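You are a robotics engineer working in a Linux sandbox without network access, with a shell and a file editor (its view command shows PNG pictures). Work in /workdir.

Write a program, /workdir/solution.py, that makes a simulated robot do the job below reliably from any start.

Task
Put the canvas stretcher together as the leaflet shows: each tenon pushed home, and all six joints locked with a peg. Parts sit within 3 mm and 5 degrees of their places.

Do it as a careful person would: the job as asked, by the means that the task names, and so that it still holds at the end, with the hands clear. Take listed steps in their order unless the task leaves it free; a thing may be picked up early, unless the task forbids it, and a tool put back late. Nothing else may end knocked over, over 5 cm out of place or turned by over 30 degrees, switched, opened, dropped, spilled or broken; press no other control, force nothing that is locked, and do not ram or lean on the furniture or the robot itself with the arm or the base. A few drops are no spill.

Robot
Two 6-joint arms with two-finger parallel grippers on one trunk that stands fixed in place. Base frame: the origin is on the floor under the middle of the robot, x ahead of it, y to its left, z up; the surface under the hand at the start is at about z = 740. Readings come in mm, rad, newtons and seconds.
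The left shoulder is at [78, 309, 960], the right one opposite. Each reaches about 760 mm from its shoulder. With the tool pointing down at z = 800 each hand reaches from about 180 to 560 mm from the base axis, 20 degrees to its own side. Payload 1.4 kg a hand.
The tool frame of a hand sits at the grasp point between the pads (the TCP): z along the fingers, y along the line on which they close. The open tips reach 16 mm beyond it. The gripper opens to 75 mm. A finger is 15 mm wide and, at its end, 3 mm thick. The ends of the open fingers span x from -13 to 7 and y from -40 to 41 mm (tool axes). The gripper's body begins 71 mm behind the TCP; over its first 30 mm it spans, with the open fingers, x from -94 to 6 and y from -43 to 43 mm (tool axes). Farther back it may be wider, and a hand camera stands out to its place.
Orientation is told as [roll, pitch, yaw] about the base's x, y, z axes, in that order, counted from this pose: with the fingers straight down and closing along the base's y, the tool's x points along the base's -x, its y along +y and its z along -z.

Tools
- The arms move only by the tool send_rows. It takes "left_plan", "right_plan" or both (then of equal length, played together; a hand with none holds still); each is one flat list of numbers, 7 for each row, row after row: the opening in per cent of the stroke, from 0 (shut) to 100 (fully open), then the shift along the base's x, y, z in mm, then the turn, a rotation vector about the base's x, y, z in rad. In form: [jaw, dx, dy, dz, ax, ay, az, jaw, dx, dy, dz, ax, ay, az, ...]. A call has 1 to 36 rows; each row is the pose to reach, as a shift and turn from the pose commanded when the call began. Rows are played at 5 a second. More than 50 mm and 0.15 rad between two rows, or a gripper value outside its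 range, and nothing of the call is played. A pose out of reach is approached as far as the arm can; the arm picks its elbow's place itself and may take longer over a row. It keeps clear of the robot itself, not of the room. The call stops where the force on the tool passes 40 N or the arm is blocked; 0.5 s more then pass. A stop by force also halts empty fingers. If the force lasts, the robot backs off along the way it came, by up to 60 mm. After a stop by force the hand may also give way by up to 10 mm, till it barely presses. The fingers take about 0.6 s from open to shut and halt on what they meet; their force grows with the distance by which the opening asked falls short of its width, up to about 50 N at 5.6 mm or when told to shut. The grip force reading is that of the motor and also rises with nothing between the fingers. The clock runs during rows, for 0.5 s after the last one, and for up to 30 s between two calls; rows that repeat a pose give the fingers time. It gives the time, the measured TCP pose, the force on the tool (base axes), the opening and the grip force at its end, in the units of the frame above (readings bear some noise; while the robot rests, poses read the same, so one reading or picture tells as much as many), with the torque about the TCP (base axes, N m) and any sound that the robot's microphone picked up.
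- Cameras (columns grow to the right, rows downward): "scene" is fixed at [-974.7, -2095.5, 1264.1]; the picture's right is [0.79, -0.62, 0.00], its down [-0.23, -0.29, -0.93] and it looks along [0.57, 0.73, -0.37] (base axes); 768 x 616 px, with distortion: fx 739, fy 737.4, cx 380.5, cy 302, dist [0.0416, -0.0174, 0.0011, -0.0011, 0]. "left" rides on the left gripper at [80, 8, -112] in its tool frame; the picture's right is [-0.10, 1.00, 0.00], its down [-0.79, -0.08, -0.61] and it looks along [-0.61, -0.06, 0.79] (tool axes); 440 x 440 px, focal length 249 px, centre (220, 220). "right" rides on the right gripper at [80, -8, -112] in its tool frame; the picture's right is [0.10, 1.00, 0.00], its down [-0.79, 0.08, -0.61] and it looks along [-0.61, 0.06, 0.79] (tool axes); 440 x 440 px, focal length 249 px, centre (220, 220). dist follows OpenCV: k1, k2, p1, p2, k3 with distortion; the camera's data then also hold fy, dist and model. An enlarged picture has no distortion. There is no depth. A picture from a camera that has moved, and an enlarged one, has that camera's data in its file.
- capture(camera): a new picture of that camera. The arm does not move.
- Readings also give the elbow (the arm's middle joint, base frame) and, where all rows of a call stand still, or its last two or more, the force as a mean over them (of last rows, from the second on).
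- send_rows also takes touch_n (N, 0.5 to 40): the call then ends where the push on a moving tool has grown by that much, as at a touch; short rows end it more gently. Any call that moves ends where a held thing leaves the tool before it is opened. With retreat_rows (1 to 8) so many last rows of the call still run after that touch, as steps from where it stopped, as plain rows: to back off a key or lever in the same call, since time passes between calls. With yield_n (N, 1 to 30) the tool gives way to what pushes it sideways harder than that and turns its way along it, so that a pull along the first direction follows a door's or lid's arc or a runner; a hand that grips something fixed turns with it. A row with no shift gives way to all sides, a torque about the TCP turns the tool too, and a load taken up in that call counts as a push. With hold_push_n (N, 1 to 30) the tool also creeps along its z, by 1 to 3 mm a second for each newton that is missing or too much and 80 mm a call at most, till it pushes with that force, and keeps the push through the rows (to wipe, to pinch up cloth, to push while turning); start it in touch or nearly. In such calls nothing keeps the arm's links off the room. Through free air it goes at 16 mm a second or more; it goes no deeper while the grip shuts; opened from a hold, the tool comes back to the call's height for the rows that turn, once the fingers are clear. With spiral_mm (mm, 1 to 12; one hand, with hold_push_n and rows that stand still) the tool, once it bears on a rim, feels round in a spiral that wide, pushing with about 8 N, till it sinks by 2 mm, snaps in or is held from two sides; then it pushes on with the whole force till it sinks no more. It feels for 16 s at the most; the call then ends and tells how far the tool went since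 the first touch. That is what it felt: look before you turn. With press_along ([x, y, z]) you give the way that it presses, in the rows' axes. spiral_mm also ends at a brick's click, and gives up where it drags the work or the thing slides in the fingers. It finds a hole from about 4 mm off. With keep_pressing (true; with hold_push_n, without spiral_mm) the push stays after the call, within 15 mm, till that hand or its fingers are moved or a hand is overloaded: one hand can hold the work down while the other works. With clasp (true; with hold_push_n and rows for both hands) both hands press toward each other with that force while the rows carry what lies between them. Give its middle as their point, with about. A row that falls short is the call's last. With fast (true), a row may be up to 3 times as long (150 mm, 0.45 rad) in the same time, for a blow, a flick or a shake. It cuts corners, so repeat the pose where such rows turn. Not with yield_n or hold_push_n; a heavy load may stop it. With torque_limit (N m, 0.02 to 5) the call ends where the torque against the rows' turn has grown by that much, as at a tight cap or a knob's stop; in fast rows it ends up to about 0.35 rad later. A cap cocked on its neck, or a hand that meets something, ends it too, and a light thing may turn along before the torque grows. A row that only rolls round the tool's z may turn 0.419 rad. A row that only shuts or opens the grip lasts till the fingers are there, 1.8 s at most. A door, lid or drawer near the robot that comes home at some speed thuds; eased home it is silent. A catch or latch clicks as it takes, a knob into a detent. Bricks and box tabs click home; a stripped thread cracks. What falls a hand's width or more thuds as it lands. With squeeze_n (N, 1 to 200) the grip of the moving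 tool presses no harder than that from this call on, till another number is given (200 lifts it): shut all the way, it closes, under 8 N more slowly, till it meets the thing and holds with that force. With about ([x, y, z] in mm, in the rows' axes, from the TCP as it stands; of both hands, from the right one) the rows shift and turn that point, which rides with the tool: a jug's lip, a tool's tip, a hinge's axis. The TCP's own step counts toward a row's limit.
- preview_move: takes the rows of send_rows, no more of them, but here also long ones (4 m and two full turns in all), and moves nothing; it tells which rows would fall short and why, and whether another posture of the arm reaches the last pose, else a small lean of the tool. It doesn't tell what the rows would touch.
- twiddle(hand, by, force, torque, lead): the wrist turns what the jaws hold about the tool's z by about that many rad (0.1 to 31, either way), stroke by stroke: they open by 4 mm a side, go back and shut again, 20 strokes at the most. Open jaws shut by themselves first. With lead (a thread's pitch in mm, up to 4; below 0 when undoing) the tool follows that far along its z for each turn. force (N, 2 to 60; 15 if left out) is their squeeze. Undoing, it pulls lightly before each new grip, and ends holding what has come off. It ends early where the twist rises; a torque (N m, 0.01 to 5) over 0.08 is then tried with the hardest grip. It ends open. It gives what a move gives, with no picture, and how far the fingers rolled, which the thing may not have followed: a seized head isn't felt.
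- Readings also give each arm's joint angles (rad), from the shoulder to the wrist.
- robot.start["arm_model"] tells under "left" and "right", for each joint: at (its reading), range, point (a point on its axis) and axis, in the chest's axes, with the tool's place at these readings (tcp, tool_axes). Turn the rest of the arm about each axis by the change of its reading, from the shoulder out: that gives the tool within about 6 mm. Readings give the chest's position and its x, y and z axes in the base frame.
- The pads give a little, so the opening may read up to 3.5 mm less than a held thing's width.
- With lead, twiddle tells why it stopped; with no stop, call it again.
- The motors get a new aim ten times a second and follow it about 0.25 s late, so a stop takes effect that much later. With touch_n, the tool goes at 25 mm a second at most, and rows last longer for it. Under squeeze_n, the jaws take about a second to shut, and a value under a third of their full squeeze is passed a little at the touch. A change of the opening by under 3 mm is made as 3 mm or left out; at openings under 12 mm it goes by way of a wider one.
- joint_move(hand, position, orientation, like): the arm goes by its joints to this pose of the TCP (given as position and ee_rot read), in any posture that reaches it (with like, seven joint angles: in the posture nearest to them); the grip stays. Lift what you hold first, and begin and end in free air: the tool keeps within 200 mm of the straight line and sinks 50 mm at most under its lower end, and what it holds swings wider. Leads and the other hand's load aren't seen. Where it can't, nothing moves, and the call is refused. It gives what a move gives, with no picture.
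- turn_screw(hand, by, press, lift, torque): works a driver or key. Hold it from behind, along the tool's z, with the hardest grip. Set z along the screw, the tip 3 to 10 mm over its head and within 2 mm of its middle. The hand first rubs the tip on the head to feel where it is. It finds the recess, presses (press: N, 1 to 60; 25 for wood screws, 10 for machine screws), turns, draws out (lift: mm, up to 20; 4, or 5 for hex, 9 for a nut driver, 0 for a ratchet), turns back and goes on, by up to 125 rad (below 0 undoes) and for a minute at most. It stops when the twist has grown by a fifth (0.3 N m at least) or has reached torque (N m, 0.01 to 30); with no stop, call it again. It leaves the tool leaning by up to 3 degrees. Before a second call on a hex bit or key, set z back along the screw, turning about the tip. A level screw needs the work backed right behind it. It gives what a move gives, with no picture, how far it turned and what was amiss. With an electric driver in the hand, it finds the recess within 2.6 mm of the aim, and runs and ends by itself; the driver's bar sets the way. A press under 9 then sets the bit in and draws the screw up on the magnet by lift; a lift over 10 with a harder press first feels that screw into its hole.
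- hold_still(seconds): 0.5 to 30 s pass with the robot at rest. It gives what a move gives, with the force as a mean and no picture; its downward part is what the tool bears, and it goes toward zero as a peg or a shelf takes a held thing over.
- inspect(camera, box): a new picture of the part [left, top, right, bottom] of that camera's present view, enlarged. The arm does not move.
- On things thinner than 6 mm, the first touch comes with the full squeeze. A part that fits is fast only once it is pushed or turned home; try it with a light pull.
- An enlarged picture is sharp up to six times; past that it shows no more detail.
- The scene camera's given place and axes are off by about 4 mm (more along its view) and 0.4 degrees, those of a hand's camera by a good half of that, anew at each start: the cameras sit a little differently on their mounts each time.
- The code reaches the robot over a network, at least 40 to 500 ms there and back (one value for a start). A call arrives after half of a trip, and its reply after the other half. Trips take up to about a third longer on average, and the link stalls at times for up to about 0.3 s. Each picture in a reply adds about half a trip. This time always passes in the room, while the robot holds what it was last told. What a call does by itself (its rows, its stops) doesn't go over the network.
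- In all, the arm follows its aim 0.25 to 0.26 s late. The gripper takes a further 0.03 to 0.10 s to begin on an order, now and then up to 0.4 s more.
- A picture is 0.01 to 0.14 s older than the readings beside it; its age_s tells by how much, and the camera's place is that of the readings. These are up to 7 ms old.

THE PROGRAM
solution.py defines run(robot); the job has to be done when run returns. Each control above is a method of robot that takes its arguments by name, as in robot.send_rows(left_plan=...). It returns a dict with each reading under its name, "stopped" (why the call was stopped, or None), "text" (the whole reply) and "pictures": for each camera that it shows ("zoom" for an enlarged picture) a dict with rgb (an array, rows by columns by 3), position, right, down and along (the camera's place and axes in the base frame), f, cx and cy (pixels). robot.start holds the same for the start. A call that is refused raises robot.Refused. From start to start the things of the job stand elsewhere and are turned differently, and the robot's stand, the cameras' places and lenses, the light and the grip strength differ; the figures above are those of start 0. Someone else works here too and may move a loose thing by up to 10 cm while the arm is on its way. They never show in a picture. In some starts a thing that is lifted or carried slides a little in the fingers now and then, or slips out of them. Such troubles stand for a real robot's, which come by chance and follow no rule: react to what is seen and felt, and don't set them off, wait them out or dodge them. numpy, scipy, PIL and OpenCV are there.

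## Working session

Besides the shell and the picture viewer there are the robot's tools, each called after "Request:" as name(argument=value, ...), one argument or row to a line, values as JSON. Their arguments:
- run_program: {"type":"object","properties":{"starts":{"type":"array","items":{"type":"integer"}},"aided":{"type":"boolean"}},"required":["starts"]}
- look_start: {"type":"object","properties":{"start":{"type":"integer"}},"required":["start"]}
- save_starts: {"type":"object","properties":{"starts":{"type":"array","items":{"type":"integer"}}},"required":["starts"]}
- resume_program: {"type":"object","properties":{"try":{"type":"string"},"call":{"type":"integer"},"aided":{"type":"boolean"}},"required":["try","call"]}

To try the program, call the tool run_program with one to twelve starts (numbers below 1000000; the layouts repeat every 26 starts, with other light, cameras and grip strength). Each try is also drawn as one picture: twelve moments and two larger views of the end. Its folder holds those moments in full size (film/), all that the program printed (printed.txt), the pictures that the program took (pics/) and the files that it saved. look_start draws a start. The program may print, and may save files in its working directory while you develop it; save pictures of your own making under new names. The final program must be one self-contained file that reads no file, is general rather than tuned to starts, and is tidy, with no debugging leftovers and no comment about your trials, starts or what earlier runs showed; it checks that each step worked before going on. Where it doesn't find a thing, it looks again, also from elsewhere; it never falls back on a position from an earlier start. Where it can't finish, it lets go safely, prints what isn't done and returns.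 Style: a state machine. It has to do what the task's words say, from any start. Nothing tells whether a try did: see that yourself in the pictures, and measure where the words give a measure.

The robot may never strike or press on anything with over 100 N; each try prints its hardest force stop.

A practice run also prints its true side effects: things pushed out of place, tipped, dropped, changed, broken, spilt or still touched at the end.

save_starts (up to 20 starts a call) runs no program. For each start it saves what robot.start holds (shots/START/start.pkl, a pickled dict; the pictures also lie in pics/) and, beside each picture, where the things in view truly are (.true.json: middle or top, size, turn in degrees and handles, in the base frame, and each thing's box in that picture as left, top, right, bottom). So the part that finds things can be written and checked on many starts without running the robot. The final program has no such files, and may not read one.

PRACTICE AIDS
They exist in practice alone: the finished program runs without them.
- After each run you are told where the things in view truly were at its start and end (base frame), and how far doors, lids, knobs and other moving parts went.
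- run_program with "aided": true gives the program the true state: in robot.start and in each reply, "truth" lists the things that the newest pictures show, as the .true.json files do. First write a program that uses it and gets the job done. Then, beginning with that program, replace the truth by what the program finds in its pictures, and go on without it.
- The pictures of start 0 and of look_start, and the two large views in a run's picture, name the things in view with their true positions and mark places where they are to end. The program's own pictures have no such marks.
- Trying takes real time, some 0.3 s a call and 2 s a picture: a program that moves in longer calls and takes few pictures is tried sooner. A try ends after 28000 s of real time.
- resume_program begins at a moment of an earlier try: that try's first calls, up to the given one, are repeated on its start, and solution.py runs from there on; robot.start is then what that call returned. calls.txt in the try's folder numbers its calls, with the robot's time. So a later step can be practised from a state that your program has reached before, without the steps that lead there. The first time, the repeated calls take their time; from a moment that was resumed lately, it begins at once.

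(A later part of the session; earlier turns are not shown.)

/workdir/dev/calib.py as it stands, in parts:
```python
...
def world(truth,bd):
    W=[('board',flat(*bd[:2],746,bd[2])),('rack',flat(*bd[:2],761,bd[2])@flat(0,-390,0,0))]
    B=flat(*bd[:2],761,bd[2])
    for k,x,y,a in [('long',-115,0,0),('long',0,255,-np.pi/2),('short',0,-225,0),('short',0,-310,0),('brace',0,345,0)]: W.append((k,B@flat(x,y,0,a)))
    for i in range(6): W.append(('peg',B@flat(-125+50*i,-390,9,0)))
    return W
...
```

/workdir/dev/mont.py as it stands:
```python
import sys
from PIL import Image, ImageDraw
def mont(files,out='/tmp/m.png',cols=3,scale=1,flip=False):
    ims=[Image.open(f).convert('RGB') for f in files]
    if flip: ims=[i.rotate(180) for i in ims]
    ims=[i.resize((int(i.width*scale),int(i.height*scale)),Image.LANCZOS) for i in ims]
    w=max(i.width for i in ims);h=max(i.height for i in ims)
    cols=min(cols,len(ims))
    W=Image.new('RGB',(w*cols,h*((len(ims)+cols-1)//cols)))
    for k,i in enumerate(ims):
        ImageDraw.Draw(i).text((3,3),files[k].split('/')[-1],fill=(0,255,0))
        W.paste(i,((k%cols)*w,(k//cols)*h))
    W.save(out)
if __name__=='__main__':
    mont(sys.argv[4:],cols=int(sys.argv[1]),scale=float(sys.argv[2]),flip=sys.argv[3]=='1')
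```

```bash
cd /workdir; cat > dev/p1_geom.py <<'E'
import cv2
import numpy as np
from scipy.spatial.transform import Rotation

# ---------------------------------------------------------------- poses (mm, rad)

TOOL_DOWN = np.diag([-1.0, 1.0, -1.0])


def turn(vector):
    return cv2.Rodrigues(np.asarray(vector, float))[0]


def turn_vector(matrix):
    return Rotation.from_matrix(matrix).as_rotvec()


def pose(rotation=None, place=(0, 0, 0)):
    T = np.eye(4)
    T[:3, 3] = place
    if rotation is not None:
        T[:3, :3] = rotation
    return T


def flat(x=0.0, y=0.0, z=0.0, yaw=0.0):
    return pose(turn([0, 0, yaw]), (x, y, z))


def inverse(T):
    return pose(T[:3, :3].T, -T[:3, :3].T @ T[:3, 3])


def apply(T, points):
    return np.asarray(points, float) @ T[:3, :3].T + T[:3, 3]


def nudged(T, step):
    """T shifted by step[:3] and turned about its own origin by step[3:], both in the outer axes."""
    return pose(turn(step[3:]) @ T[:3, :3], T[:3, 3] + step[:3])


def shifted(T, shift):
    return pose(T[:3, :3], T[:3, 3] + shift)


def step_between(a, b):
    return np.r_[b[:3, 3] - a[:3, 3], turn_vector(b[:3, :3] @ a[:3, :3].T)]


def yaw_of(T):
    return np.arctan2(T[1, 0], T[0, 0])


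def wrap(angle):
    return (angle + np.pi) % (2 * np.pi) - np.pi


def hand_pose(place, yaw, tilt):
    """The fingers close level; yaw turns the hand about the vertical, tilt points it away from the camera (degrees)."""
    return pose(turn([0, 0, np.radians(yaw)]) @ turn([0, -np.radians(tilt), 0]) @ TOOL_DOWN, place)


def lever(offset):
    """Maps a small step of a body at one point to its step at a point lying offset farther on."""
    M = np.eye(6)
    M[:3, 3:] = np.cross(offset, np.eye(3))
    return M


def both_axes(R):
    return np.kron(np.eye(2), R)


class Chain:
    """Forward and inverse kinematics of one arm."""

    JOINTS = [0, 1, 3, 4, 5, 6]

    def __init__(self, start, side):
        model, chest = start["arm_model"][side], np.array(start["chest position"])
        self.at, self.range, self.points, self.axes = (
            np.array(model[key], float)[self.JOINTS] for key in ("at", "range", "point", "axis"))
        self.points += chest
        self.axes /= np.linalg.norm(self.axes, axis=1)[:, None]
        self.tool = pose(Rotation.from_matrix(np.array(model["tool_axes"]).T).as_matrix(), model["tcp"] + chest)
        self.shoulder = self.points[0]

    def forward(self, q):
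        T, points, axes = np.eye(4), [], []
        for point, axis, angle in zip(self.points, self.axes, q - self.at):
            points.append(apply(T, point))
            axes.append(T[:3, :3] @ axis)
            R = turn(axis * angle)
            T = T @ pose(R, point - R @ point)
        T = T @ self.tool
        return T, np.vstack([np.cross(axes, T[:3, 3] - np.array(points)).T, np.transpose(axes)])

    def solve(self, T, q=None):
        """Joint angles for a tool pose, and the room (rad) left to the joints' ends; below 0 if out of reach."""
        q = np.array([0, 0.8, 1.0, 1.0, 1.57, 0]) if q is None else q.copy()
        weight = np.array([1, 1, 1, 200, 200, 200.0])
        for _ in range(30):
            now, J = self.forward(q)
            miss = step_between(now, T) * weight
            if np.linalg.norm(miss) < 0.05:
                return q, min((q - self.range[:, 0]).min(), (self.range[:, 1] - q).min(), q[2] - 0.3)
            J = J * weight[:, None]
            dq = np.linalg.solve(J.T @ J + 25 * np.eye(6), J.T @ miss)
            q += dq * min(1, 0.4 / np.abs(dq).max())
            q[2] = max(q[2], 0.15)
        return q, -1.0


E
cat > dev/p2_vision.py <<'E'
# ---------------------------------------------------------------- the kit

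BOARD_TOP = 752.0
BAR_Z = BOARD_TOP + 9
BAR_TOP = BOARD_TOP + 18
MORTISES = (-130.0, 0.0, 130.0)     # along a long bar; they open toward its +x
HOLE_X = 2.0                        # peg holes, from a long bar's middle line
HOME_X = 100.0                      # middle of a member that is pushed home, from that line
PEG_RADIUS, PEG_HEAD, PEG_SHANK = 8.0, 14.0, 17.0

BENCH, GREY, RACK, WOOD, PEG = range(5)
WARM, BRIGHT, PLAIN, RED, HOLE = range(5)


class Shape:
    """Boxes and holes of a thing, with points along all their edges."""

    def __init__(self, stuff, boxes, holes=(), spacing=2.0):
        self.stuff = stuff
        self.boxes = [(np.array(middle, float), np.array(half, float)) for middle, half in boxes]
        self.holes = np.array(holes, float).reshape(-1, 3)
        points, runs = [], []
        for middle, half in self.boxes:
            for a in range(3):
                n = max(2, round(2 * half[a] / spacing))
                for signs in ((-1, -1), (-1, 1), (1, -1), (1, 1)):
                    unit = np.insert(np.tile(signs, (n, 1)).astype(float), a, (2 * np.arange(n) + 1) / n - 1, axis=1)
                    points.append(middle + unit * half)
                    runs.append(np.tile(np.eye(3)[a] * 2 * half[a] / n, (n, 1)))
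        straight = sum(map(len, points))
        for middle in self.holes:
            points.append(middle + ring(4.05, 0, 20))
            runs.append(np.cross([0, 0, np.pi / 10], ring(4.05, 0, 20)))
        self.points, self.runs = np.vstack(points), np.vstack(runs)
        self.on_hole = np.arange(len(self.points)) >= straight


def ring(radius, z, n):
    angle = 2 * np.pi * np.arange(n) / n
    return np.c_[radius * np.cos(angle), radius * np.sin(angle), np.full(n, float(z))]


def member_shape(half_width, half_tenon):
    tenons = [((x, 0, 0), (15.6, half_tenon, 4)) for x in (-95.6, 95.6)]
    return Shape(WOOD, [((0, 0, 0), (80, half_width, 9))] + tenons, [(-98, 0, 4), (98, 0, 4)])


SHAPES = {
    "board": Shape(GREY, [((0, 0, 0), (160, 430, 6))], spacing=4),
    "rack": Shape(RACK, [((0, 0, 0), (151, 18, 9))], spacing=3),
    "long": Shape(WOOD, [((0, 0, 0), (20.1, 150.1, 9))], [(HOLE_X, y, 9) for y in MORTISES]),
    "short": member_shape(20, 14),
    "brace": member_shape(14.1, 10),
    "peg": Shape(PEG, [((0, 0, 7), (7, 7, 7))]),      # its origin lies under the head
}
PEG_OUTLINE = np.vstack([ring(7.9, 0.8, 32), ring(7.9, 12.3, 32), ring(6.8, 14.1, 32)])

# ---------------------------------------------------------------- pictures

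MOUNTS = {"left": pose(turn(np.radians([-28.47, -31.33, 91.76])), (79.5, 7.9, -112.0)),
          "right": pose(turn(np.radians([-30.6, -27.7, 81.1])), (79.6, -7.8, -111.7))}
FINGER = np.array([(5.5, 1, 16), (-7, -0.5, 12), (-60, 0, -40), (0, 9, -7), (3, 26, -48), (6, 25, -70),
                   (-60, 20, -70)], float)


def box_corners(low, high):
    return np.array([(x, y, z) for x in (low[0], high[0]) for y in (low[1], high[1]) for z in (low[2], high[2])], float)


def hand_hulls(gap):
    """Convex pieces of a hand in its tool frame: two fingers, the body, the camera."""
    fingers = [(FINGER + [0, gap / 2, 0]) * [1, sign, 1] for sign in (-1, 1)]
    return fingers + [box_corners((-94, -50, -240), (6, 50, -68)), box_corners((0, -32, -150), (105, 32, -92))]


class Picture:
    def __init__(self, data, plain_f):
        self.rgb, self.f = data["rgb"], data["f"]
        self.centre = np.array([data["cx"], data["cy"]]) - 0.5
        self.zoom = self.f / plain_f
        self.size = np.array(self.rgb.shape[1::-1])
        soft = cv2.GaussianBlur(self.rgb.astype(np.float32), (0, 0), 0.7)
        logs = np.log(soft + 14)
        # warmth, redness, brightness, and warmth as a plain difference
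        self.channels = np.dstack([logs[..., 0] - logs[..., 2], logs[..., 0] - logs[..., 1],
                                   np.log(soft @ np.float32([0.3, 0.5, 0.2]) + 30), (soft[..., 0] - soft[..., 2]) / 255])
        self.free = np.ones(self.rgb.shape[:2], bool)

    def hide(self, hulls):
        """Masks the hand's own body and the given convex pieces (camera frame)."""
        mask = np.ones(self.rgb.shape[:2], np.uint8)
        mask[max(0, int(self.centre[1] + 0.31 * self.f)):] = 0
        for hull in hulls:
            if hull[:, 2].max() > 10:
                pixels = self.project(np.c_[hull[:, :2], hull[:, 2].clip(10)]).clip(-2e4, 2e4)
                cv2.fillConvexPoly(mask, cv2.convexHull(pixels.astype(np.int32)), 0)
        self.free = cv2.distanceTransform(mask, cv2.DIST_L2, 3) > 2 + 2.5 * self.zoom

    def project(self, points):
        return points[..., :2] / np.maximum(points[..., 2:], 1e-3) * self.f + self.centre

    def rays(self, pixels):
        return np.c_[(pixels - self.centre) / self.f, np.ones(len(pixels))]

    def shows(self, pixels, margin=3):
        inside = ((pixels > margin) & (pixels < self.size - 1 - margin)).all(-1)
        index = np.where(inside[..., None], pixels, 0).round().astype(int)
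        return inside & self.free[index[..., 1], index[..., 0]]

    def sample(self, pixels):
        return cv2.remap(self.channels, pixels.astype(np.float32), None, cv2.INTER_LINEAR,
                         borderMode=cv2.BORDER_REPLICATE)


def cast(items, rays):
    """For each ray: depth, index and stuff of the first item it meets, and whether on a top face."""
    depth, who = np.full(len(rays), 1e5), np.full(len(rays), -1)
    stuff, top = np.full(len(rays), BENCH), np.zeros(len(rays), bool)
    for index, (kind, T) in enumerate(items):
        d, o = rays @ T[:3, :3], inverse(T)[:3, 3]
        d = np.where(np.abs(d) < 1e-9, 1e-9, d).T
        for middle, half in SHAPES[kind].boxes:
            t1, t2 = (middle - half - o)[:, None] / d, (middle + half - o)[:, None] / d
            near, far = np.minimum(t1, t2), np.maximum(t1, t2)
            if kind == "peg":
                a = d[0] ** 2 + d[1] ** 2
                b = o[:2] @ d[:2] / a
                root = np.sqrt(np.maximum(b * b - (o[:2] @ o[:2] - PEG_RADIUS ** 2) / a, 0))
                near[:2], far[:2] = -b - root, -b + root
            enter = near.max(0)
            hit = (enter < far.min(0)) & (enter > 0) & (enter < depth)
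            depth[hit], who[hit], top[hit] = enter[hit], index, (near[2] == enter)[hit]
            stuff[hit] = np.where(top[hit], GREY, BENCH) if kind == "board" else SHAPES[kind].stuff
    return depth, who, stuff, top


def peg_outline(picture, T):
    pixels = picture.project(apply(T, PEG_OUTLINE)).astype(np.float32)
    corners = PEG_OUTLINE[cv2.convexHull(pixels, returnPoints=False).ravel()]
    points, runs = [], []
    for a, b in zip(corners, np.roll(corners, -1, 0)):
        n = max(1, int(np.linalg.norm(b - a) / 1.2))
        points += [a + (b - a) * (i + 0.5) / n for i in range(n)]
        runs += [(b - a) / n] * n
    return np.array(points), np.array(runs), np.zeros(len(points), bool)


class Edges:
    """The edge points of the items (kind, pose in the camera) that a picture should show, and where it shows them."""

    def __init__(self, picture, items, reach, only=None):
        found = []
        for index, (kind, T) in enumerate(items):
            shape = SHAPES[kind]
            points, runs, on_hole = peg_outline(picture, T) if kind == "peg" else (shape.points, shape.runs, shape.on_hole)
            seen = apply(T, points)
            keep = (seen[:, 2] > 20) & picture.shows(picture.project(seen)) & (only is None or index in only)
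            found.append([a[keep] for a in (np.full(len(seen), index), points, seen, runs @ T[:3, :3].T, on_hole)])
        owner, points, seen, runs, on_hole = (np.concatenate(column) for column in zip(*found))
        pixels = picture.project(seen)
        along = picture.project(seen + runs / 2) - picture.project(seen - runs / 2)
        length = np.linalg.norm(along, axis=1) + 1e-9
        normal = along[:, ::-1] * [-1, 1] / length[:, None]
        aside = normal * np.maximum(1.2, 0.7 * picture.f / seen[:, 2:])
        depth = cast(items, picture.rays(pixels))[0]
        _, who1, stuff1, top1 = cast(items, picture.rays(pixels + aside))
        _, who2, stuff2, top2 = cast(items, picture.rays(pixels - aside))
        on_peg = np.array([kind == "peg" for kind, _ in items])[owner]
        grey1, grey2 = np.isin(stuff1, (GREY, RACK)), np.isin(stuff2, (GREY, RACK))
        peg1, peg2, wood1, wood2 = stuff1 == PEG, stuff2 == PEG, stuff1 == WOOD, stuff2 == WOOD
        sort, flip, weight = np.full(len(owner), -1), np.zeros(len(owner), bool), np.minimum(1, length / 5)
        for case, name, flipped, share in (
                (grey1 != grey2, WARM, grey1, np.where((wood1 & ~top1) | (wood2 & ~top2), 0.15, 1)),
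                (wood1 & wood2 & (top1 != top2) & (np.where(top1, who1, who2) == owner) & (points[:, 2] > 8),
                 BRIGHT, top2, 1),
                (grey1 & grey2 & ((stuff1 != stuff2) | (top1 != top2)) & (points[:, 2] > 0), PLAIN, False, 0.3),
                ((peg1 != peg2) & ~grey1 & ~grey2, RED, peg2, 1),
                (on_hole & (who1 == who2) & top1 & top2, HOLE, False, 1.5)):
            sort, flip = np.where(case, name, sort), np.where(case, flipped, flip)
            weight = np.where(case, weight * share, weight)
        keep = ((sort >= 0) & (depth > seen[:, 2] - np.where(on_peg, 8, 0.5)) & ((who1 == owner) | (who2 == owner))
                & (on_peg | ~(peg1 | peg2)) & (on_hole == (sort == HOLE)))
        self.owner, self.points, self.sort, self.weight = owner[keep], points[keep], sort[keep], weight[keep]
        self.normal = np.where(flip[:, None], -normal, normal)[keep]
        self.pixels, self.found = pixels[keep], np.zeros(keep.sum(), bool)
        self.miss = np.zeros(keep.sum())
        if keep.any():
            self.match(picture, reach)

    def match(self, picture, reach):
        """Moves each point along its normal onto the nearest strong edge of its sort."""
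        step = max(0.5, reach / 24)
        span = max(1 if step > 0.9 else 2, round(picture.zoom ** 0.5 / step))
        count = int(np.ceil(reach / step)) + 2 * span
        offsets = np.arange(-count, count + 1) * step
        line = self.pixels[:, None] + offsets[:, None] * self.normal[:, None]
        side = self.normal[:, None, ::-1] * [1, -1]
        values = (picture.sample(line) + picture.sample(line + side) + picture.sample(line - side)) / 3
        near, far = values[:, 3 * span:-span] - values[:, span:-3 * span], values[:, 4 * span:] - values[:, :-4 * span]
        sort = self.sort[:, None]
        score = np.select(
            [sort == WARM, sort == PLAIN, sort == RED],
            [(far[..., 0] / 0.25).clip(0, 1) * (near[..., 0] + 3 * near[..., 3]) / 2, 1.5 * np.abs(near[..., 2]),
             (far[..., 1] / 0.1).clip(0, 1) * (2 * near[..., 1] - near[..., 2])], near[..., 2])
        score = score.clip(0) * picture.shows(line[:, 2 * span:-2 * span], 1)
        offsets, before, here, after = offsets[2 * span + 1:-2 * span - 1], score[:, :-2], score[:, 1:-1], score[:, 2:]
        peak = (here >= before) & (here > after) & (here > 0.06)
        best = np.arange(len(here)), (np.sqrt(here) * peak * np.exp(-0.5 * (offsets / reach) ** 2)).argmax(1)
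        bend = np.minimum(before[best] - 2 * here[best] + after[best], -1e-9)
        self.found = peak[best]
        self.miss = (offsets[best[1]] + step * 0.5 * (before[best] - after[best]) / bend) * self.found
        self.pixels = self.pixels + self.miss[:, None] * self.normal


E
cat > dev/p3_world.py <<'E'
# ---------------------------------------------------------------- what is believed about the parts and the arms

class Part:
    """A thing on the bench; T is its pose in the base frame, or in the tool frame of the hand that holds it."""

    def __init__(self, name, kind, T, block):
        self.name, self.kind, self.T, self.block = name, kind, T, block
        self.holder = None
        self.lost = False
        self.shown, self.agreement = 0.0, 0.0

    @property
    def pose(self):
        return self.T if self.holder is None else self.holder.pose @ self.T

    @property
    def place(self):
        return self.pose[:3, 3]


def spread(shift, angle, height=None, lean=None):
    """Variances of a step: mm sideways and in height, degrees about the vertical and about the level axes."""
    height, lean = shift if height is None else height, angle if lean is None else lean
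    return np.diag(np.r_[shift, shift, height, np.radians([lean, lean, angle])] ** 2)


class World:
    """One Kalman filter over the parts' poses and the arms' errors (joint offsets and play), fed by edges in pictures."""

    def __init__(self):
        self.parts, self.arms = [], []
        self.cov = np.zeros((0, 0))

    def new_block(self, cov):
        n = len(self.cov)
        self.cov = np.pad(self.cov, (0, len(cov)))
        self.cov[n:, n:] = cov
        return slice(n, n + len(cov))

    def add(self, name, kind, T, cov):
        self.parts.append(Part(name, kind, T, self.new_block(cov)))
        return self.parts[-1]

    def motion(self, thing):
        """Maps a change of the state to the step of a part or an arm, at its origin and in base axes."""
        G = np.zeros((6, len(self.cov)))
        if not isinstance(thing, Part):
            G[:, thing.block] = np.hstack([thing.jacobian, np.eye(6)])
        elif thing.holder is None:
            G[:, thing.block] = np.eye(6)
        else:
            G = lever(thing.place - thing.holder.place) @ self.motion(thing.holder)
            G[:, thing.block] = both_axes(thing.holder.pose[:3, :3])
        return G

    def remap(self, block, rows):
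        F = np.eye(len(self.cov))
        F[block] = rows
        self.cov = F @ self.cov @ F.T

    def loosen(self, parts, cov, about=None):
        """The parts may have moved together by a step with this covariance (base axes)."""
        about = parts[0].place if about is None else about
        G = np.zeros((len(self.cov), 6))
        for part in parts:
            axes = np.eye(3) if part.holder is None else part.holder.pose[:3, :3].T
            G[part.block] = both_axes(axes) @ lever(part.place - about)
        self.cov += G @ cov @ G.T

    def set_holder(self, part, arm):
        T, G = part.pose, self.motion(part)
        if arm is not None:
            G = both_axes(arm.pose[:3, :3].T) @ (G - lever(part.place - arm.place) @ self.motion(arm))
            T = inverse(arm.pose) @ T
        self.remap(part.block, G)
        part.T, part.holder = T, arm

    def lay_flat(self, part, height):
        part.T = flat(*part.place[:2], height, yaw_of(part.T))
        self.remap(part.block, np.diag([1.0, 1, 0, 0, 0, 1]) @ self.motion(part))

    def reset(self, part, T, cov):
        part.T, part.holder, part.lost = T, None, False
        self.remap(part.block, 0)
        self.cov[part.block, part.block] = cov

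    def doubt(self, a, b):
        """Standard deviations of the step of a against b, at the origin of a."""
        G = self.motion(a) - lever(a.place - b.place) @ self.motion(b)
        return np.sqrt(np.diag(G @ self.cov @ G.T).clip(0))

    def state(self):
        return [part.T for part in self.parts], [arm.error for arm in self.arms]

    def set_state(self, state, change):
        for part, T in zip(self.parts, state[0]):
            part.T = nudged(T, change[part.block])
        for arm, error in zip(self.arms, state[1]):
            arm.set_error(error + change[arm.block])

    def items(self, arm, parts):
        into_camera = inverse(arm.camera)
        return [(part.kind, into_camera @ part.pose) for part in parts]

    def fit(self, arm, picture, reaches, ignored=()):
        """Fits the state to a picture, coarse to fine, and returns the covariance that would go with the result."""
        parts = [part for part in self.parts if not part.lost]
        used = {i for i, part in enumerate(parts) if part not in ignored}
        prior, n = self.state(), len(self.cov)
        change = np.zeros(n)
        for reach in reaches:
            edges = Edges(picture, self.items(arm, parts), reach, used)
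            trust = edges.weight * edges.found * (edges.sort != PLAIN if reach > 8 else 1)
            for _ in range(3):
                H, b, camera, own = np.zeros((n, n)), np.zeros(n), arm.camera, self.motion(arm)
                for i in np.unique(edges.owner):
                    part, mine = parts[i], edges.owner == i
                    points, normal = apply(part.pose, edges.points[mine]), edges.normal[mine]
                    seen = apply(inverse(camera), points)
                    miss = ((edges.pixels[mine] - picture.project(seen)) * normal).sum(1)
                    pull = np.c_[normal, -(normal * seen[:, :2]).sum(1) / seen[:, 2]] * picture.f / seen[:, 2:]
                    pull = pull @ camera[:3, :3].T
                    J = np.c_[pull, np.cross(points - part.place, pull)]
                    noise = np.maximum(0.3 * reach, 0.6 * picture.f / seen[:, 2]).clip(1.0)
                    weight = trust[mine] / noise ** 2 / (1 + (miss / (0.7 * noise)) ** 2)
                    G = self.motion(part) - lever(part.place - arm.place) @ own
                    H += G.T @ (J.T @ (J * weight[:, None])) @ G
                    b += G.T @ (J.T @ (weight * miss))
                cov = np.linalg.solve(np.eye(n) + self.cov @ H, self.cov)
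                change = cov @ (b + H @ change)
                self.set_state(prior, change)
        self.rate(arm, picture)
        return (cov + cov.T) / 2

    def rate(self, arm, picture):
        """Notes for each part how much of it should be in view and which share of that is."""
        parts = [part for part in self.parts if not part.lost]
        tolerance = 0.9 + 0.7 * picture.zoom
        self.edges = edges = Edges(picture, self.items(arm, parts), 2 * tolerance)
        good = edges.found & (np.abs(edges.miss) < tolerance)
        for part in self.parts:
            part.shown, part.agreement = 0.0, 0.0
        for i, part in enumerate(parts):
            weight = edges.weight * (edges.owner == i)
            part.shown, part.agreement = weight.sum(), weight[good].sum() / max(weight.sum(), 1e-6)


E
cat > dev/p4_arm.py <<'E'
# ---------------------------------------------------------------- arms

FULL_GAP = 75.0
FINGERTIP = np.array([5.0, 1.0, 15.5])
PLAY = spread(1.3, 0.3)


class Arm:
    def __init__(self, robot, world, side):
        self.robot, self.world, self.side = robot, world, side
        self.chain, self.mount = Chain(robot.start, side), MOUNTS[side]
        self.plain_f = robot.start["pictures"][side]["f"]
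        self.error, self.jaw = np.zeros(12), FULL_GAP
        self.take_readings(robot.start)
        hidden = np.eye(6) / np.radians(2.2) ** 2 + self.jacobian[:3].T @ self.jacobian[:3] / 8.0 ** 2
        self.block = world.new_block(np.block([[np.linalg.inv(hidden), np.zeros((6, 6))], [np.zeros((6, 6)), PLAY]]))
        world.arms.append(self)

    def take_readings(self, reply):
        angles = Rotation.from_euler("xyz", reply[self.side + "_ee_rot"]).as_matrix()
        self.read = pose(angles @ TOOL_DOWN, reply[self.side + "_position"])
        self.q = self.chain.solve(self.read, np.array(reply[self.side + "_joint angles"])[Chain.JOINTS])[0]
        self.gap, self.force = reply[self.side + "_finger_gap"], np.array(reply[self.side + "_ft_force"])
        self.moment = np.array(reply[self.side + "_moment"])
        self.set_error(self.error)

    def set_error(self, error):
        """The true tool pose is the one read, bent by the joint offsets and moved by the play."""
        bent, self.jacobian = self.chain.forward(self.q + error[:6])
        self.error, self.pose = error, nudged(bent @ inverse(self.chain.forward(self.q)[0]) @ self.read, error[6:])

    @property
    def place(self):
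        return self.pose[:3, 3]

    @property
    def camera(self):
        return self.pose @ self.mount

    def reading_for(self, T):
        """The pose that will be read when the tool truly is at T."""
        q = self.chain.solve(nudged(T, -self.error[6:]), self.q + self.error[:6])[0]
        return self.chain.forward(q - self.error[:6])[0] @ inverse(self.chain.forward(q)[0]) @ nudged(T, -self.error[6:])

    def room(self, T):
        return self.chain.solve(self.reading_for(T), self.q)[1]

    def send(self, steps, jaw=None, **options):
        """Plays rows (steps from the commanded pose) and brings the filter up to date."""
        self.jaw = self.jaw if jaw is None else float(np.clip(jaw, 0, FULL_GAP))
        plan = [float(v) for step in steps for v in (100 * self.jaw / FULL_GAP, *step)]
        reply = self.robot.send_rows(**{self.side + "_plan": plan}, **options)
        self.update(reply)
        return reply

    def update(self, reply):
        for arm in self.world.arms:
            before = arm.read
            arm.take_readings(reply)
            moved = step_between(before, arm.read)
            way = np.linalg.norm(moved[:3]) + 150 * np.linalg.norm(moved[3:]) + (8 if arm is self else 0)
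            kept, play = np.exp(-way / 300), slice(arm.block.start + 6, arm.block.stop)
            self.world.remap(play, kept * np.eye(len(self.world.cov))[play])
            self.world.cov[play, play] += (1 - kept ** 2) * PLAY
            arm.set_error(np.r_[arm.error[:6], kept * arm.error[6:]])

    def step(self, step, jaw=None, pace=30.0, rest=1, **options):
        """A straight move from the commanded pose, at pace mm a row."""
        step = np.pad(np.asarray(step, float), (0, 6 - len(step)))
        n = int(max(1, np.ceil(np.linalg.norm(step[:3]) / pace), np.ceil(np.linalg.norm(step[3:]) / 0.11)))
        n = min(n, 36 - rest)
        return self.send([step * min(i + 1, n) / n for i in range(n + rest)], jaw, **options)

    def move(self, T, **options):
        return self.step(step_between(self.read, self.reading_for(T)), **options)

    def picture(self, centre=None, zoom=1.0):
        """A picture of the whole view, or enlarged round a point, with the hands masked."""
        if centre is None:
            data = self.robot.capture(camera=self.side)["pictures"][self.side]
        else:
            size = self.robot.start["pictures"][self.side]["rgb"].shape[0]
            x, y, z = apply(inverse(self.camera), centre)
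            half = int(size / 2 / zoom)
            u, v = (int(np.clip(size / 2 + self.plain_f * c / max(z, 1), half, size - half)) for c in (x, y))
            data = self.robot.inspect(camera=self.side, box=[u - half, v - half, u + half, v + half])["pictures"]["zoom"]
        picture = Picture(data, self.plain_f)
        hulls = [apply(inverse(self.mount), hull) for hull in hand_hulls(self.gap)[:2]]
        for other in self.world.arms:
            if other is not self:
                hulls += [apply(inverse(self.camera) @ other.pose, hull) for hull in hand_hulls(other.gap)]
        picture.hide(hulls)
        return picture


E
cat > dev/dbg.py <<'E'

import pickle as _pk
np.set_printoptions(precision=2, suppress=True, linewidth=170)
_N=[0]
def draw(pic,ed,sc=2):
    im=cv2.resize(pic.rgb,None,fx=sc,fy=sc,interpolation=cv2.INTER_CUBIC).copy()
    col=[(0,255,0),(0,0,255),(255,255,0),(0,255,255),(255,0,255)]
    tol=0.9+0.7*pic.zoom
    for uv,t,ok,m,n in zip(ed.pixels,ed.sort,ed.found,ed.miss,ed.normal):
        p=((uv-m*n+.5)*sc-.5).round().astype(int); c=col[t] if ok and abs(m)<tol else (255,0,0)
        cv2.circle(im,tuple(map(int,p)),1,c,-1)
    return np.ascontiguousarray(im[::-1,::-1])
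def dump(pic,world,tag=''):
    im=draw(pic,world.edges); _N[0]+=1
    cv2.putText(im,tag,(5,40),0,0.8,(0,255,0),2)
    cv2.imwrite('o%03d.jpg'%_N[0],im[...,::-1],[1,88])
    print('  pic',_N[0],tag,' '.join('%s:%d/%.2f'%(p.name,p.shown,p.agreement) for p in world.parts if p.shown>3))
def show(T): 
    return '[%.1f %.1f %.1f | %.1f %.1f %.1f]'%(*T[:3,3],*Rotation.from_matrix(T[:3,:3]).as_euler('xyz',degrees=True))
def world_from_layout(w,bd):
    B=flat(bd[0],bd[1],BAR_Z,np.radians(bd[2])); P={}
    def add(n,k,x,y,z=0,a=0): P[n]=w.add(n,k,B@flat(x,y,z,a),spread(0.5,0.2,0,0))
    add('board','board',0,0,-15); add('rack','rack',0,-390); add('A','long',-115,0); add('B','long',0,255,0,-np.pi/2)
    add('s1','short',0,-225); add('s2','short',0,-310); add('br','brace',0,345)
    for i in range(6): add('p%d'%i,'peg',-125+50*i,-390,9)
    return P
E
cat > dev/build.sh <<'E'
#!/bin/bash
cd /workdir; cat dev/p[1-9]_*.py "$@" > solution.py; python3 -m py_compile solution.py
E
chmod +x dev/build.sh
cat > dev/x1.py <<'E'
def run(robot):
    w=World(); L=Arm(robot,w,'left'); R=Arm(robot,w,'right'); P=world_from_layout(w,(566,39,-2))
    def look(a,reaches=(8,4,2.5),tag='',**k):
        pic=a.picture(**k); w.cov=w.fit(a,pic,reaches); dump(pic,w,tag); return pic
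    R.move(hand_pose((400,-350,900),0,10)); R.move(hand_pose((480,-250,880),0,10)); look(R,(30,20,12,7,4,2.5))
    L.move(hand_pose((400,350,900),0,10)); L.move(hand_pose((520,350,880),0,10)); look(L,(30,20,12,7,4,2.5))
    # finger side view
    L.move(hand_pose((450,60,860),0,20),jaw=20); R.move(hand_pose((450,-60,850),90,35)); look(R)
    R.picture(L.place,3); print('L in R cam',show(inverse(R.camera)@L.pose))
    _pk.dump(inverse(R.camera)@L.pose,open('side.pkl','wb'))
    L.move(hand_pose((450,300,880),0,20),jaw=75)
    R.move(hand_pose((520,-70,830),0,25)); look(R)
    print('fine steps')
    for ax in range(3):
        for d in (1,1,1,1,1,-1,-1,-1,-1,-1,-1,-1,1,1):
            b=R.read; R.step(np.eye(3)[ax]*d); s=step_between(b,R.read); print(ax,d,s[:3],np.degrees(s[3:]),R.force)
    b=R.read; R.update(robot.hold_still(seconds=3)); print('creep',step_between(b,R.read))
    # is A loose?
    A=P['A']
    R.move(hand_pose(apply(A.pose,(45,-60,60)),0,25),jaw=0); look(R)
    R.move(hand_pose(apply(A.pose,(45,-60,12)),0,25)); look(R)
    for i in range(8):
        b=R.read; r=R.step((-5,0,0)); print(step_between(b,R.read)[:3],R.force,r['stopped'])
    R.step((0,0,60)); w.loosen([A],spread(10,5,0,0)); look(R,(25,15,8,4,2.5)); print(show(A.pose))
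E
dev/build.sh dev/dbg.py dev/x1.py
```

```text
(no output)
```

Request:
run_program(
  starts=[1],
  aided=true,
)

```text
start 1: the program ran to its end; ended at 92 s after 70 calls; force stops 0; side effects: none; picture: runs/007_start1/film.png
truly, at the start (base frame, mm): long stretcher bar middle [451.0, 43.0, 761.0], turned -92.0 degrees; long stretcher bar middle [574.0, 294.0, 761.0], turned 178.0 degrees; short stretcher bar middle [560.0, -185.0, 761.0], turned -92.0 degrees; short stretcher bar middle [557.0, -270.0, 761.0], turned -92.0 degrees; narrow cross brace middle [576.0, 384.0, 761.0], turned -92.0 degrees; locking peg middle [630.0, -352.0, 768.0], turned -92.0 degrees; locking peg middle [680.0, -354.0, 768.0], turned -92.0 degrees
truly, at the end (base frame, mm): long stretcher bar middle [443.0, 44.0, 761.0], turned -95.0 degrees; long stretcher bar middle [574.0, 294.0, 761.0], turned 178.0 degrees; short stretcher bar middle [560.0, -185.0, 761.0], turned -92.0 degrees; short stretcher bar middle [557.0, -270.0, 761.0], turned -92.0 degrees; narrow cross brace middle [576.0, 384.0, 761.0], turned -92.0 degrees; stretcher work board middle [566.0, 40.0, 755.0], turned -92.0 degrees; stretcher leaflet middle [870.0, 60.0, 873.0], turned -90.0 degrees
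0.] [0.  0.3 0.7]
0 -1 [-3.3 -2.2 -4. ] [-0.32  0.78 -0.01] [-4.8 -3.6 -0.3]
0 -1 [-0.5  0.9  0.5] [ 0.01 -0.11  0.06] [-0.5  0.4 -0.1]
0 -1 [-0.2 -0.4 -0.4] [-0.01  0.11 -0.  ] [0.6 0.7 0.7]
0 -1 [-1.3 -0.6 -0.4] [-0.01  0.11  0.  ] [2.8 0.9 0. ]
0 -1 [-0.8  0.3  0. ] [-0.1  -0.07  0.07] [ 2.   0.9 -0.2]
0 -1 [-1.4 -0.9  0.1] [0. 0. 0.] [1.4 0.6 0.1]
0 1 [0.5 0.1 0.4] [ 0.11 -0.05 -0.07] [ 0.3 -0.6  0.4]
0 1 [1.1 0.4 0.9] [ 0.06 -0.11 -0.03] [-0.4 -1.4 -1.1]
1 1 [0.8 0.9 1.5] [ 0.07 -0.22  0.02] [-0.8 -1.1 -0.8]
1 1 [0.2 1.4 0.6] [ 0.06 -0.05  0.02] [-1.  -1.3 -0.5]
1 1 [0.4 1.7 0.6] [ 0.11 -0.11 -0.01] [-1.8 -1.5 -0.4]
1 1 [0.2 0.6 0. ] [0. 0. 0.] [-1.7 -1.8  0.5]
1 1 [0.2 0.6 1. ] [0.1  0.01 0.05] [-0.4 -0.4  1. ]
1 -1 [-0.1  0.  -0.1] [0. 0. 0.] [-1.9 -1.3 -0.1]
1 -1 [-1.  -1.  -1.7] [-0.12  0.22  0.01] [0.2 0.3 0.2]
1 -1 [ 0.3 -0.7 -0.4] [0. 0. 0.] [0.1 0.7 0.3]
1 -1 [ 0.1 -0.3  0.1] [-0.    0.   -0.11] [4.2 3.2 0.6]
1 -1 [-0.5 -1.  -1.1] [-0.06  0.05 -0.02] [1.8 0.7 0.7]
1 -1 [-0.8 -1.4 -1.3] [-0.17  0.22 -0.02] [1.2 1.4 0.8]
1 -1 [ 0.4 -1.1 -0.2] [-0.04 -0.12  0.03] [2.1 1.3 0.3]
1 1 [-1.1  1.  -1.1] [-0.02  0.23  0.17] [-4.6 -2.4  0.2]
1 1 [ 1.  -1.   0.7] [ 0.01 -0.11 -0.17] [-1.  -0.2 -0.5]
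2 1 [-0.7  0.9  0. ] [-0.    0.    0.06] [-1.1 -1.4 -0.5]
2 1 [0.5 0.  0.8] [0. 0. 0.] [ 0.3 -0.4 -0.5]
2 1 [0.2 0.  1.4] [0. 0. 0.] [ 0.9  0.  -0.5]
2 1 [-0.2  0.4  0.1] [0. 0. 0.] [ 0.3 -0.1 -1.4]
2 1 [-0.2 -0.2  0.8] [-0.    0.06  0.  ] [-0.2  0.5 -0.6]
2 -1 [0.  0.  0.1] [ 0.   -0.06 -0.  ] [ 0.8 -0.4 -0.5]
2 -1 [-0.5 -0.3 -0.2] [0. 0. 0.] [ 0.9  1.2 -0.6]
2 -1 [ 0.1 -0.1  0. ] [0. 0. 0.] [0.3 0.5 0.7]
2 -1 [0.4 0.1 0. ] [ 0.11 -0.11 -0.01] [ 1.2  0.2 -0.6]
2 -1 [0.3 0.7 0. ] [-0.04 -0.12  0.03] [1.2 0.4 0.6]
2 -1 [ 0.5 -0.1 -0.9] [-0.   -0.   -0.06] [-0.6 -0.9 -0.1]
2 -1 [0.5 0.3 0.3] [ 0.12 -0.16  0.05] [1.1 0.1 0.2]
2 1 [ 0.1 -0.1 -0.1] [0. 0. 0.] [-0.9 -0.7 -0.1]
2 1 [-0.2 -0.1  0.1] [-0.01  0.11 -0.06] [-0.4  0.  -0.3]
creep [ 0.1  0.   0.   0.  -0.  -0. ]
  pic 5  board:55/1.00 A:205/1.00 B:14/1.00 s1:49/1.00
  pic 6  board:45/0.96 A:209/0.99 s1:30/0.90
[-6.9 -3.3 -8.9] [ 1.9  0.8 -1.1] None
[-3.7  0.9  0.8] [ 1.9 -0.2  0. ] None
[-5.  -0.2 -0.8] [ 0.5  0.1 -0.9] None
[-4.2  0.1  0.8] [2.1 0.8 0.2] None
[-2.7  0.9  1.7] [ 1.2 -0.1 -0.1] None
[-3.3  0.8  1.3] [ 2.5  0.6 -0.7] None
[-3.8  0.   1.2] [1.6 0.8 0.2] None
[-3.7  0.1  1. ] [1.8 0.5 0. ] None
  pic 7  board:101/1.00 A:195/1.00 B:18/0.99 s1:65/0.99 s2:21/1.00
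[443.7 43.6 761.0 | 0.0 0.0 -5.3]
```

```bash
cd /workdir; head -14 runs/007_start1/printed.txt; cat runs/007_start1/calls.txt | sed -n '10,20p'; python3 dev/mont.py 2 1.5 1 runs/007_start1/pics/*zoom.png  $(ls runs/007_start1/pics/*_right.png | sed -n 3p)
```

```text
  pic 1  board:80/1.00 rack:25/0.83 A:39/1.00 s1:87/0.99 s2:99/1.00 p0:14/1.00 p1:13/1.00 p2:13/1.00 p3:4/1.00
  pic 2  board:72/1.00 B:127/1.00 br:129/1.00
  pic 3  board:64/1.00 A:126/1.00 B:40/0.92 br:10/0.82
L in R cam [-8.8 41.9 248.2 | 74.2 -8.4 -14.3]
  pic 4  board:59/1.00 A:62/1.00 s1:86/1.00 s2:25/0.99
fine steps
0 1 [ 0.   0.2 -0.1] [0. 0. 0.] [-0.4 -1.2 -0.8]
0 1 [ 1.7  0.7 -0.2] [0. 0. 0.] [-1.1 -0.6  0. ]
0 1 [1.  0.2 0.2] [ 0.01 -0.11 -0.11] [ 0.  -0.3 -0.3]
0 1 [0.8 0.  0.3] [-0.01  0.11 -0.  ] [-1.5 -0.4  0. ]
0 1 [ 1.2  0.2 -0.3] [ 0.01 -0.11  0.  ] [-2.2 -0.5  0.1]
0 -1 [-0.3  0.3 -0.1] [0. 0. 0.] [0.  0.3 0.7]
0 -1 [-3.3 -2.2 -4. ] [-0.32  0.78 -0.01] [-4.8 -3.6 -0.3]
0 -1 [-0.5  0.9  0.5] [ 0.01 -0.11  0.06] [-0.5  0.4 -0.1]
10 17.9 s inspect
11 20.8 s send_rows
12 24.7 s send_rows
13 24.9 s capture
14 26.3 s send_rows
15 27.4 s send_rows
16 28.6 s send_rows
17 29.7 s send_rows
18 30.9 s send_rows
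19 32.0 s send_rows
20 33.2 s send_rows
```

View /tmp/m.png

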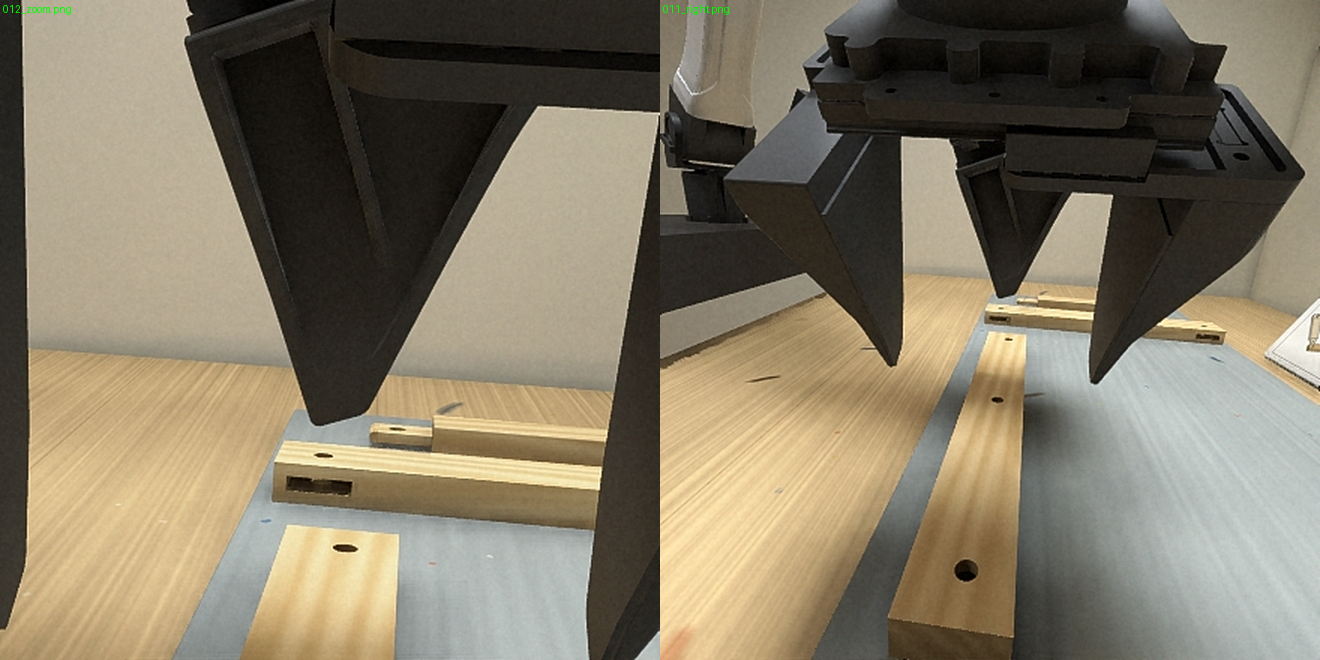

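```bash
cd /workdir; cat > dev/x2.py <<'E'
def run(robot):
    w=World(); L=Arm(robot,w,'left'); R=Arm(robot,w,'right')
    cmd=[R.read.copy()]; log=[]
    def st(step,tag='',**k):
        step=np.pad(np.array(step,float),(0,6-len(step))); r=R.step(step,**k); cmd[0]=nudged(cmd[0],step); rec(r,tag,step)
    def rec(r,tag,step):
        q=np.array(r['right_joint angles'])[Chain.JOINTS]; qc=R.chain.solve(cmd[0],q)[0]
        print('%5.1f'%r['time'],tag,step[:3].round(1),'err',(R.chain.forward(q)[0][:3,3]-cmd[0][:3,3]).round(1),'noise',(R.read[:3,3]-R.chain.forward(q)[0][:3,3]).round(1),'qerr',((q-qc)*1000).round().astype(int),'F',R.force)
    def go(T,**k): st(step_between(cmd[0],T),'go',**k)
    go(hand_pose((400,-350,900),0,10)); go(hand_pose((520,-70,830),0,25))
    rec(r:=robot.hold_still(seconds=2),'hold',np.zeros(3))
    for d in (1,1,1,1,1,-1,-1,-1,-1,-1,-1): st((d,0,0))
    for d in (-30,-10,-3,-3,-1,-1,-1,-1,-1,-1,1,1,1,1,1,1,1,1,1,1,1,1): st((0,0,d))
    st((0,0,0),rest=10); st((0,0,0),rest=10)
    st((0,0,30),pace=3); st((0,0,-30),pace=3); st((0,0,-10),pace=0.5); st((-20,0,0),pace=1); st((20,0,0),pace=1); st((0,20,0),pace=1); st((0,-20,0),pace=1)
    st((0,0,30),rest=10); st((0,0,-30),rest=10); st((0,0,30),touch_n=10); st((0,0,-30),touch_n=10)
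E
dev/build.sh dev/dbg.py dev/x2.py
```

```text
(no output)
```

Request:
run_program(
  starts=[1],
  aided=true,
)

```text
start 1: the program ran to its end; ended at 94 s after 49 calls; force stops 0; side effects: none; picture: runs/008_start1/film.png
truly, at the start (base frame, mm): long stretcher bar middle [451.0, 43.0, 761.0], turned -92.0 degrees; long stretcher bar middle [574.0, 294.0, 761.0], turned 178.0 degrees; short stretcher bar middle [560.0, -185.0, 761.0], turned -92.0 degrees; short stretcher bar middle [557.0, -270.0, 761.0], turned -92.0 degrees; narrow cross brace middle [576.0, 384.0, 761.0], turned -92.0 degrees; locking peg middle [630.0, -352.0, 768.0], turned -92.0 degrees; locking peg middle [680.0, -354.0, 768.0], turned -92.0 degrees
truly, at the end (base frame, mm): long stretcher bar middle [451.0, 43.0, 761.0], turned -92.0 degrees; long stretcher bar middle [574.0, 294.0, 761.0], turned 178.0 degrees; short stretcher bar middle [560.0, -185.0, 761.0], turned -92.0 degrees; short stretcher bar middle [557.0, -270.0, 761.0], turned -92.0 degrees; narrow cross brace middle [576.0, 384.0, 761.0], turned -92.0 degrees; stretcher work board middle [566.0, 40.0, 755.0], turned -92.0 degrees; stretcher leaflet middle [870.0, 60.0, 873.0], turned -90.0 degrees; thumb nut middle [395.0, -30.0, 363.0], turned -90.0 degrees
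qerr [-3 -5  3 -5 -4 -3] F [-1.5 -0.9 -0.1]
 36.5  [0. 0. 1.] err [ 0.9 -0.4 -0.2] noise [-0.2  0.3  0.2] qerr [-3 -1  4 -7 -4 -3] F [-4.2 -3.3 -0.1]
 37.6  [0. 0. 1.] err [ 0.3  0.6 -0.3] noise [-0.1 -0.4 -0.5] qerr [-1 -1  5 -8 -4 -1] F [-0.1  0.3 -0.2]
 38.8  [0. 0. 1.] err [-0.1  0.2 -1.4] noise [-0.1 -0.3 -0.4] qerr [-1  1  6 -9 -4 -3] F [-0.3 -0.7  0.3]
 39.9  [0. 0. 1.] err [-0.5  0.  -2.5] noise [ 0.  -0.2 -0.3] qerr [-1  2  7 -9 -4 -3] F [0.2 0.1 0.4]
 41.0  [0. 0. 1.] err [-1.1 -1.5 -3.8] noise [-0.2  0.7  0.2] qerr [-3  4  8 -7 -4 -3] F [-0.5  0.4 -0.7]
 42.2  [0. 0. 1.] err [-0.2 -1.  -3.5] noise [-0.5  0.5 -0.2] qerr [-3  6  4 -7 -4 -3] F [-0.4 -0.5 -1.4]
 43.4  [0. 0. 1.] err [-0.6 -1.2 -4.6] noise [-0.1  0.6  0.1] qerr [-3  7  5 -8 -4 -3] F [ 0.3 -0.4 -0.2]
 44.5  [0. 0. 1.] err [-1.6 -0.6 -4.9] noise [0.4 0.3 0.5] qerr [-1  7  6 -7 -4 -3] F [-0.5 -0.4  0.6]
 45.6  [0. 0. 1.] err [-1.2 -0.4 -5.3] noise [-0.3 -0.1  0.1] qerr [-1  9  5 -8 -4 -3] F [-0.8 -0.5 -1.1]
 46.8  [0. 0. 1.] err [-0.7 -1.3 -5. ] noise [-0.4  0.5 -0.4] qerr [-3  9  4 -7 -4 -3] F [-0.5 -0.3 -1.5]
 49.8  [0. 0. 0.] err [-1.1 -1.5 -5.1] noise [ 0.1  0.8 -0.1] qerr [-3  9  4 -5 -4 -3] F [-0.6  0.  -1.4]
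 52.7  [0. 0. 0.] err [-0.8 -1.3 -4.8] noise [-0.1  0.6 -0.3] qerr [-3  9  3 -5 -4 -3] F [ 0.5 -0.1 -1.7]
 55.7  [ 0.  0. 30.] err [-0.6 -0.  -5.1] noise [-0.1  0.3  0. ] qerr [-1 11  0 -4 -4 -3] F [-0.8 -0.9 -1. ]
 58.7  [  0.   0. -30.] err [0.8 0.7 2.4] noise [ 0.4 -0.3 -0.1] qerr [-1 -4 -3  2 -4 -3] F [-2.  -0.6  0.7]
 63.6  [  0.   0. -10.] err [1.  0.9 4.3] noise [-0.   0.4 -0.2] qerr [-1 -9 -1  2 -4 -1] F [0.5 0.  0.2]
 68.6  [-20.   0.   0.] err [-0.2 -0.9 -3.1] noise [ 0.3 -0.4  0.1] qerr [-3  9 -5  2 -5 -4] F [2.4 1.  0.3]
 73.6  [20.  0.  0.] err [-0.3  1.4  2.5] noise [-0.1  0.2 -0.3] qerr [ 3 -9  7 -5  3  3] F [-2.  -0.9 -1.5]
 78.6  [ 0. 20.  0.] err [ 1.7 -0.7  1.8] noise [ 0.2 -0.4  0.1] qerr [-4 -6  4 -7 -5 -6] F [-1.4 -1.   0.1]
 83.5  [  0. -20.   0.] err [-1.3  0.9 -2.9] noise [ 0.1 -0.5 -0.3] qerr [ 3  7 -2  2  3  3] F [1.4 1.7 0.4]
 86.4  [ 0.  0. 30.] err [-1.2 -0.3 -3.9] noise [0.3 0.5 0.3] qerr [ 1  4  9 -9  3  3] F [ 0.9 -0.2 -0.8]
 89.4  [  0.   0. -30.] err [1.4 1.2 3.9] noise [-0.4  0.1 -0.6] qerr [ 1 -9  2 -4  3  3] F [0.3 0.6 0.8]
 91.5  [ 0.  0. 30.] err [-1.  -0.2 -5.2] noise [ 0.2  0.  -0.1] qerr [ 1  9  5 -8  3  1] F [-2.2 -1.2 -0.3]
 93.7  [  0.   0. -30.] err [1.9 1.2 2.9] noise [ 0.3 -0.2  0.4] qerr [ 1 -2 -7  3  3 -1] F [ 0.1 -0.1 -0.1]
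```

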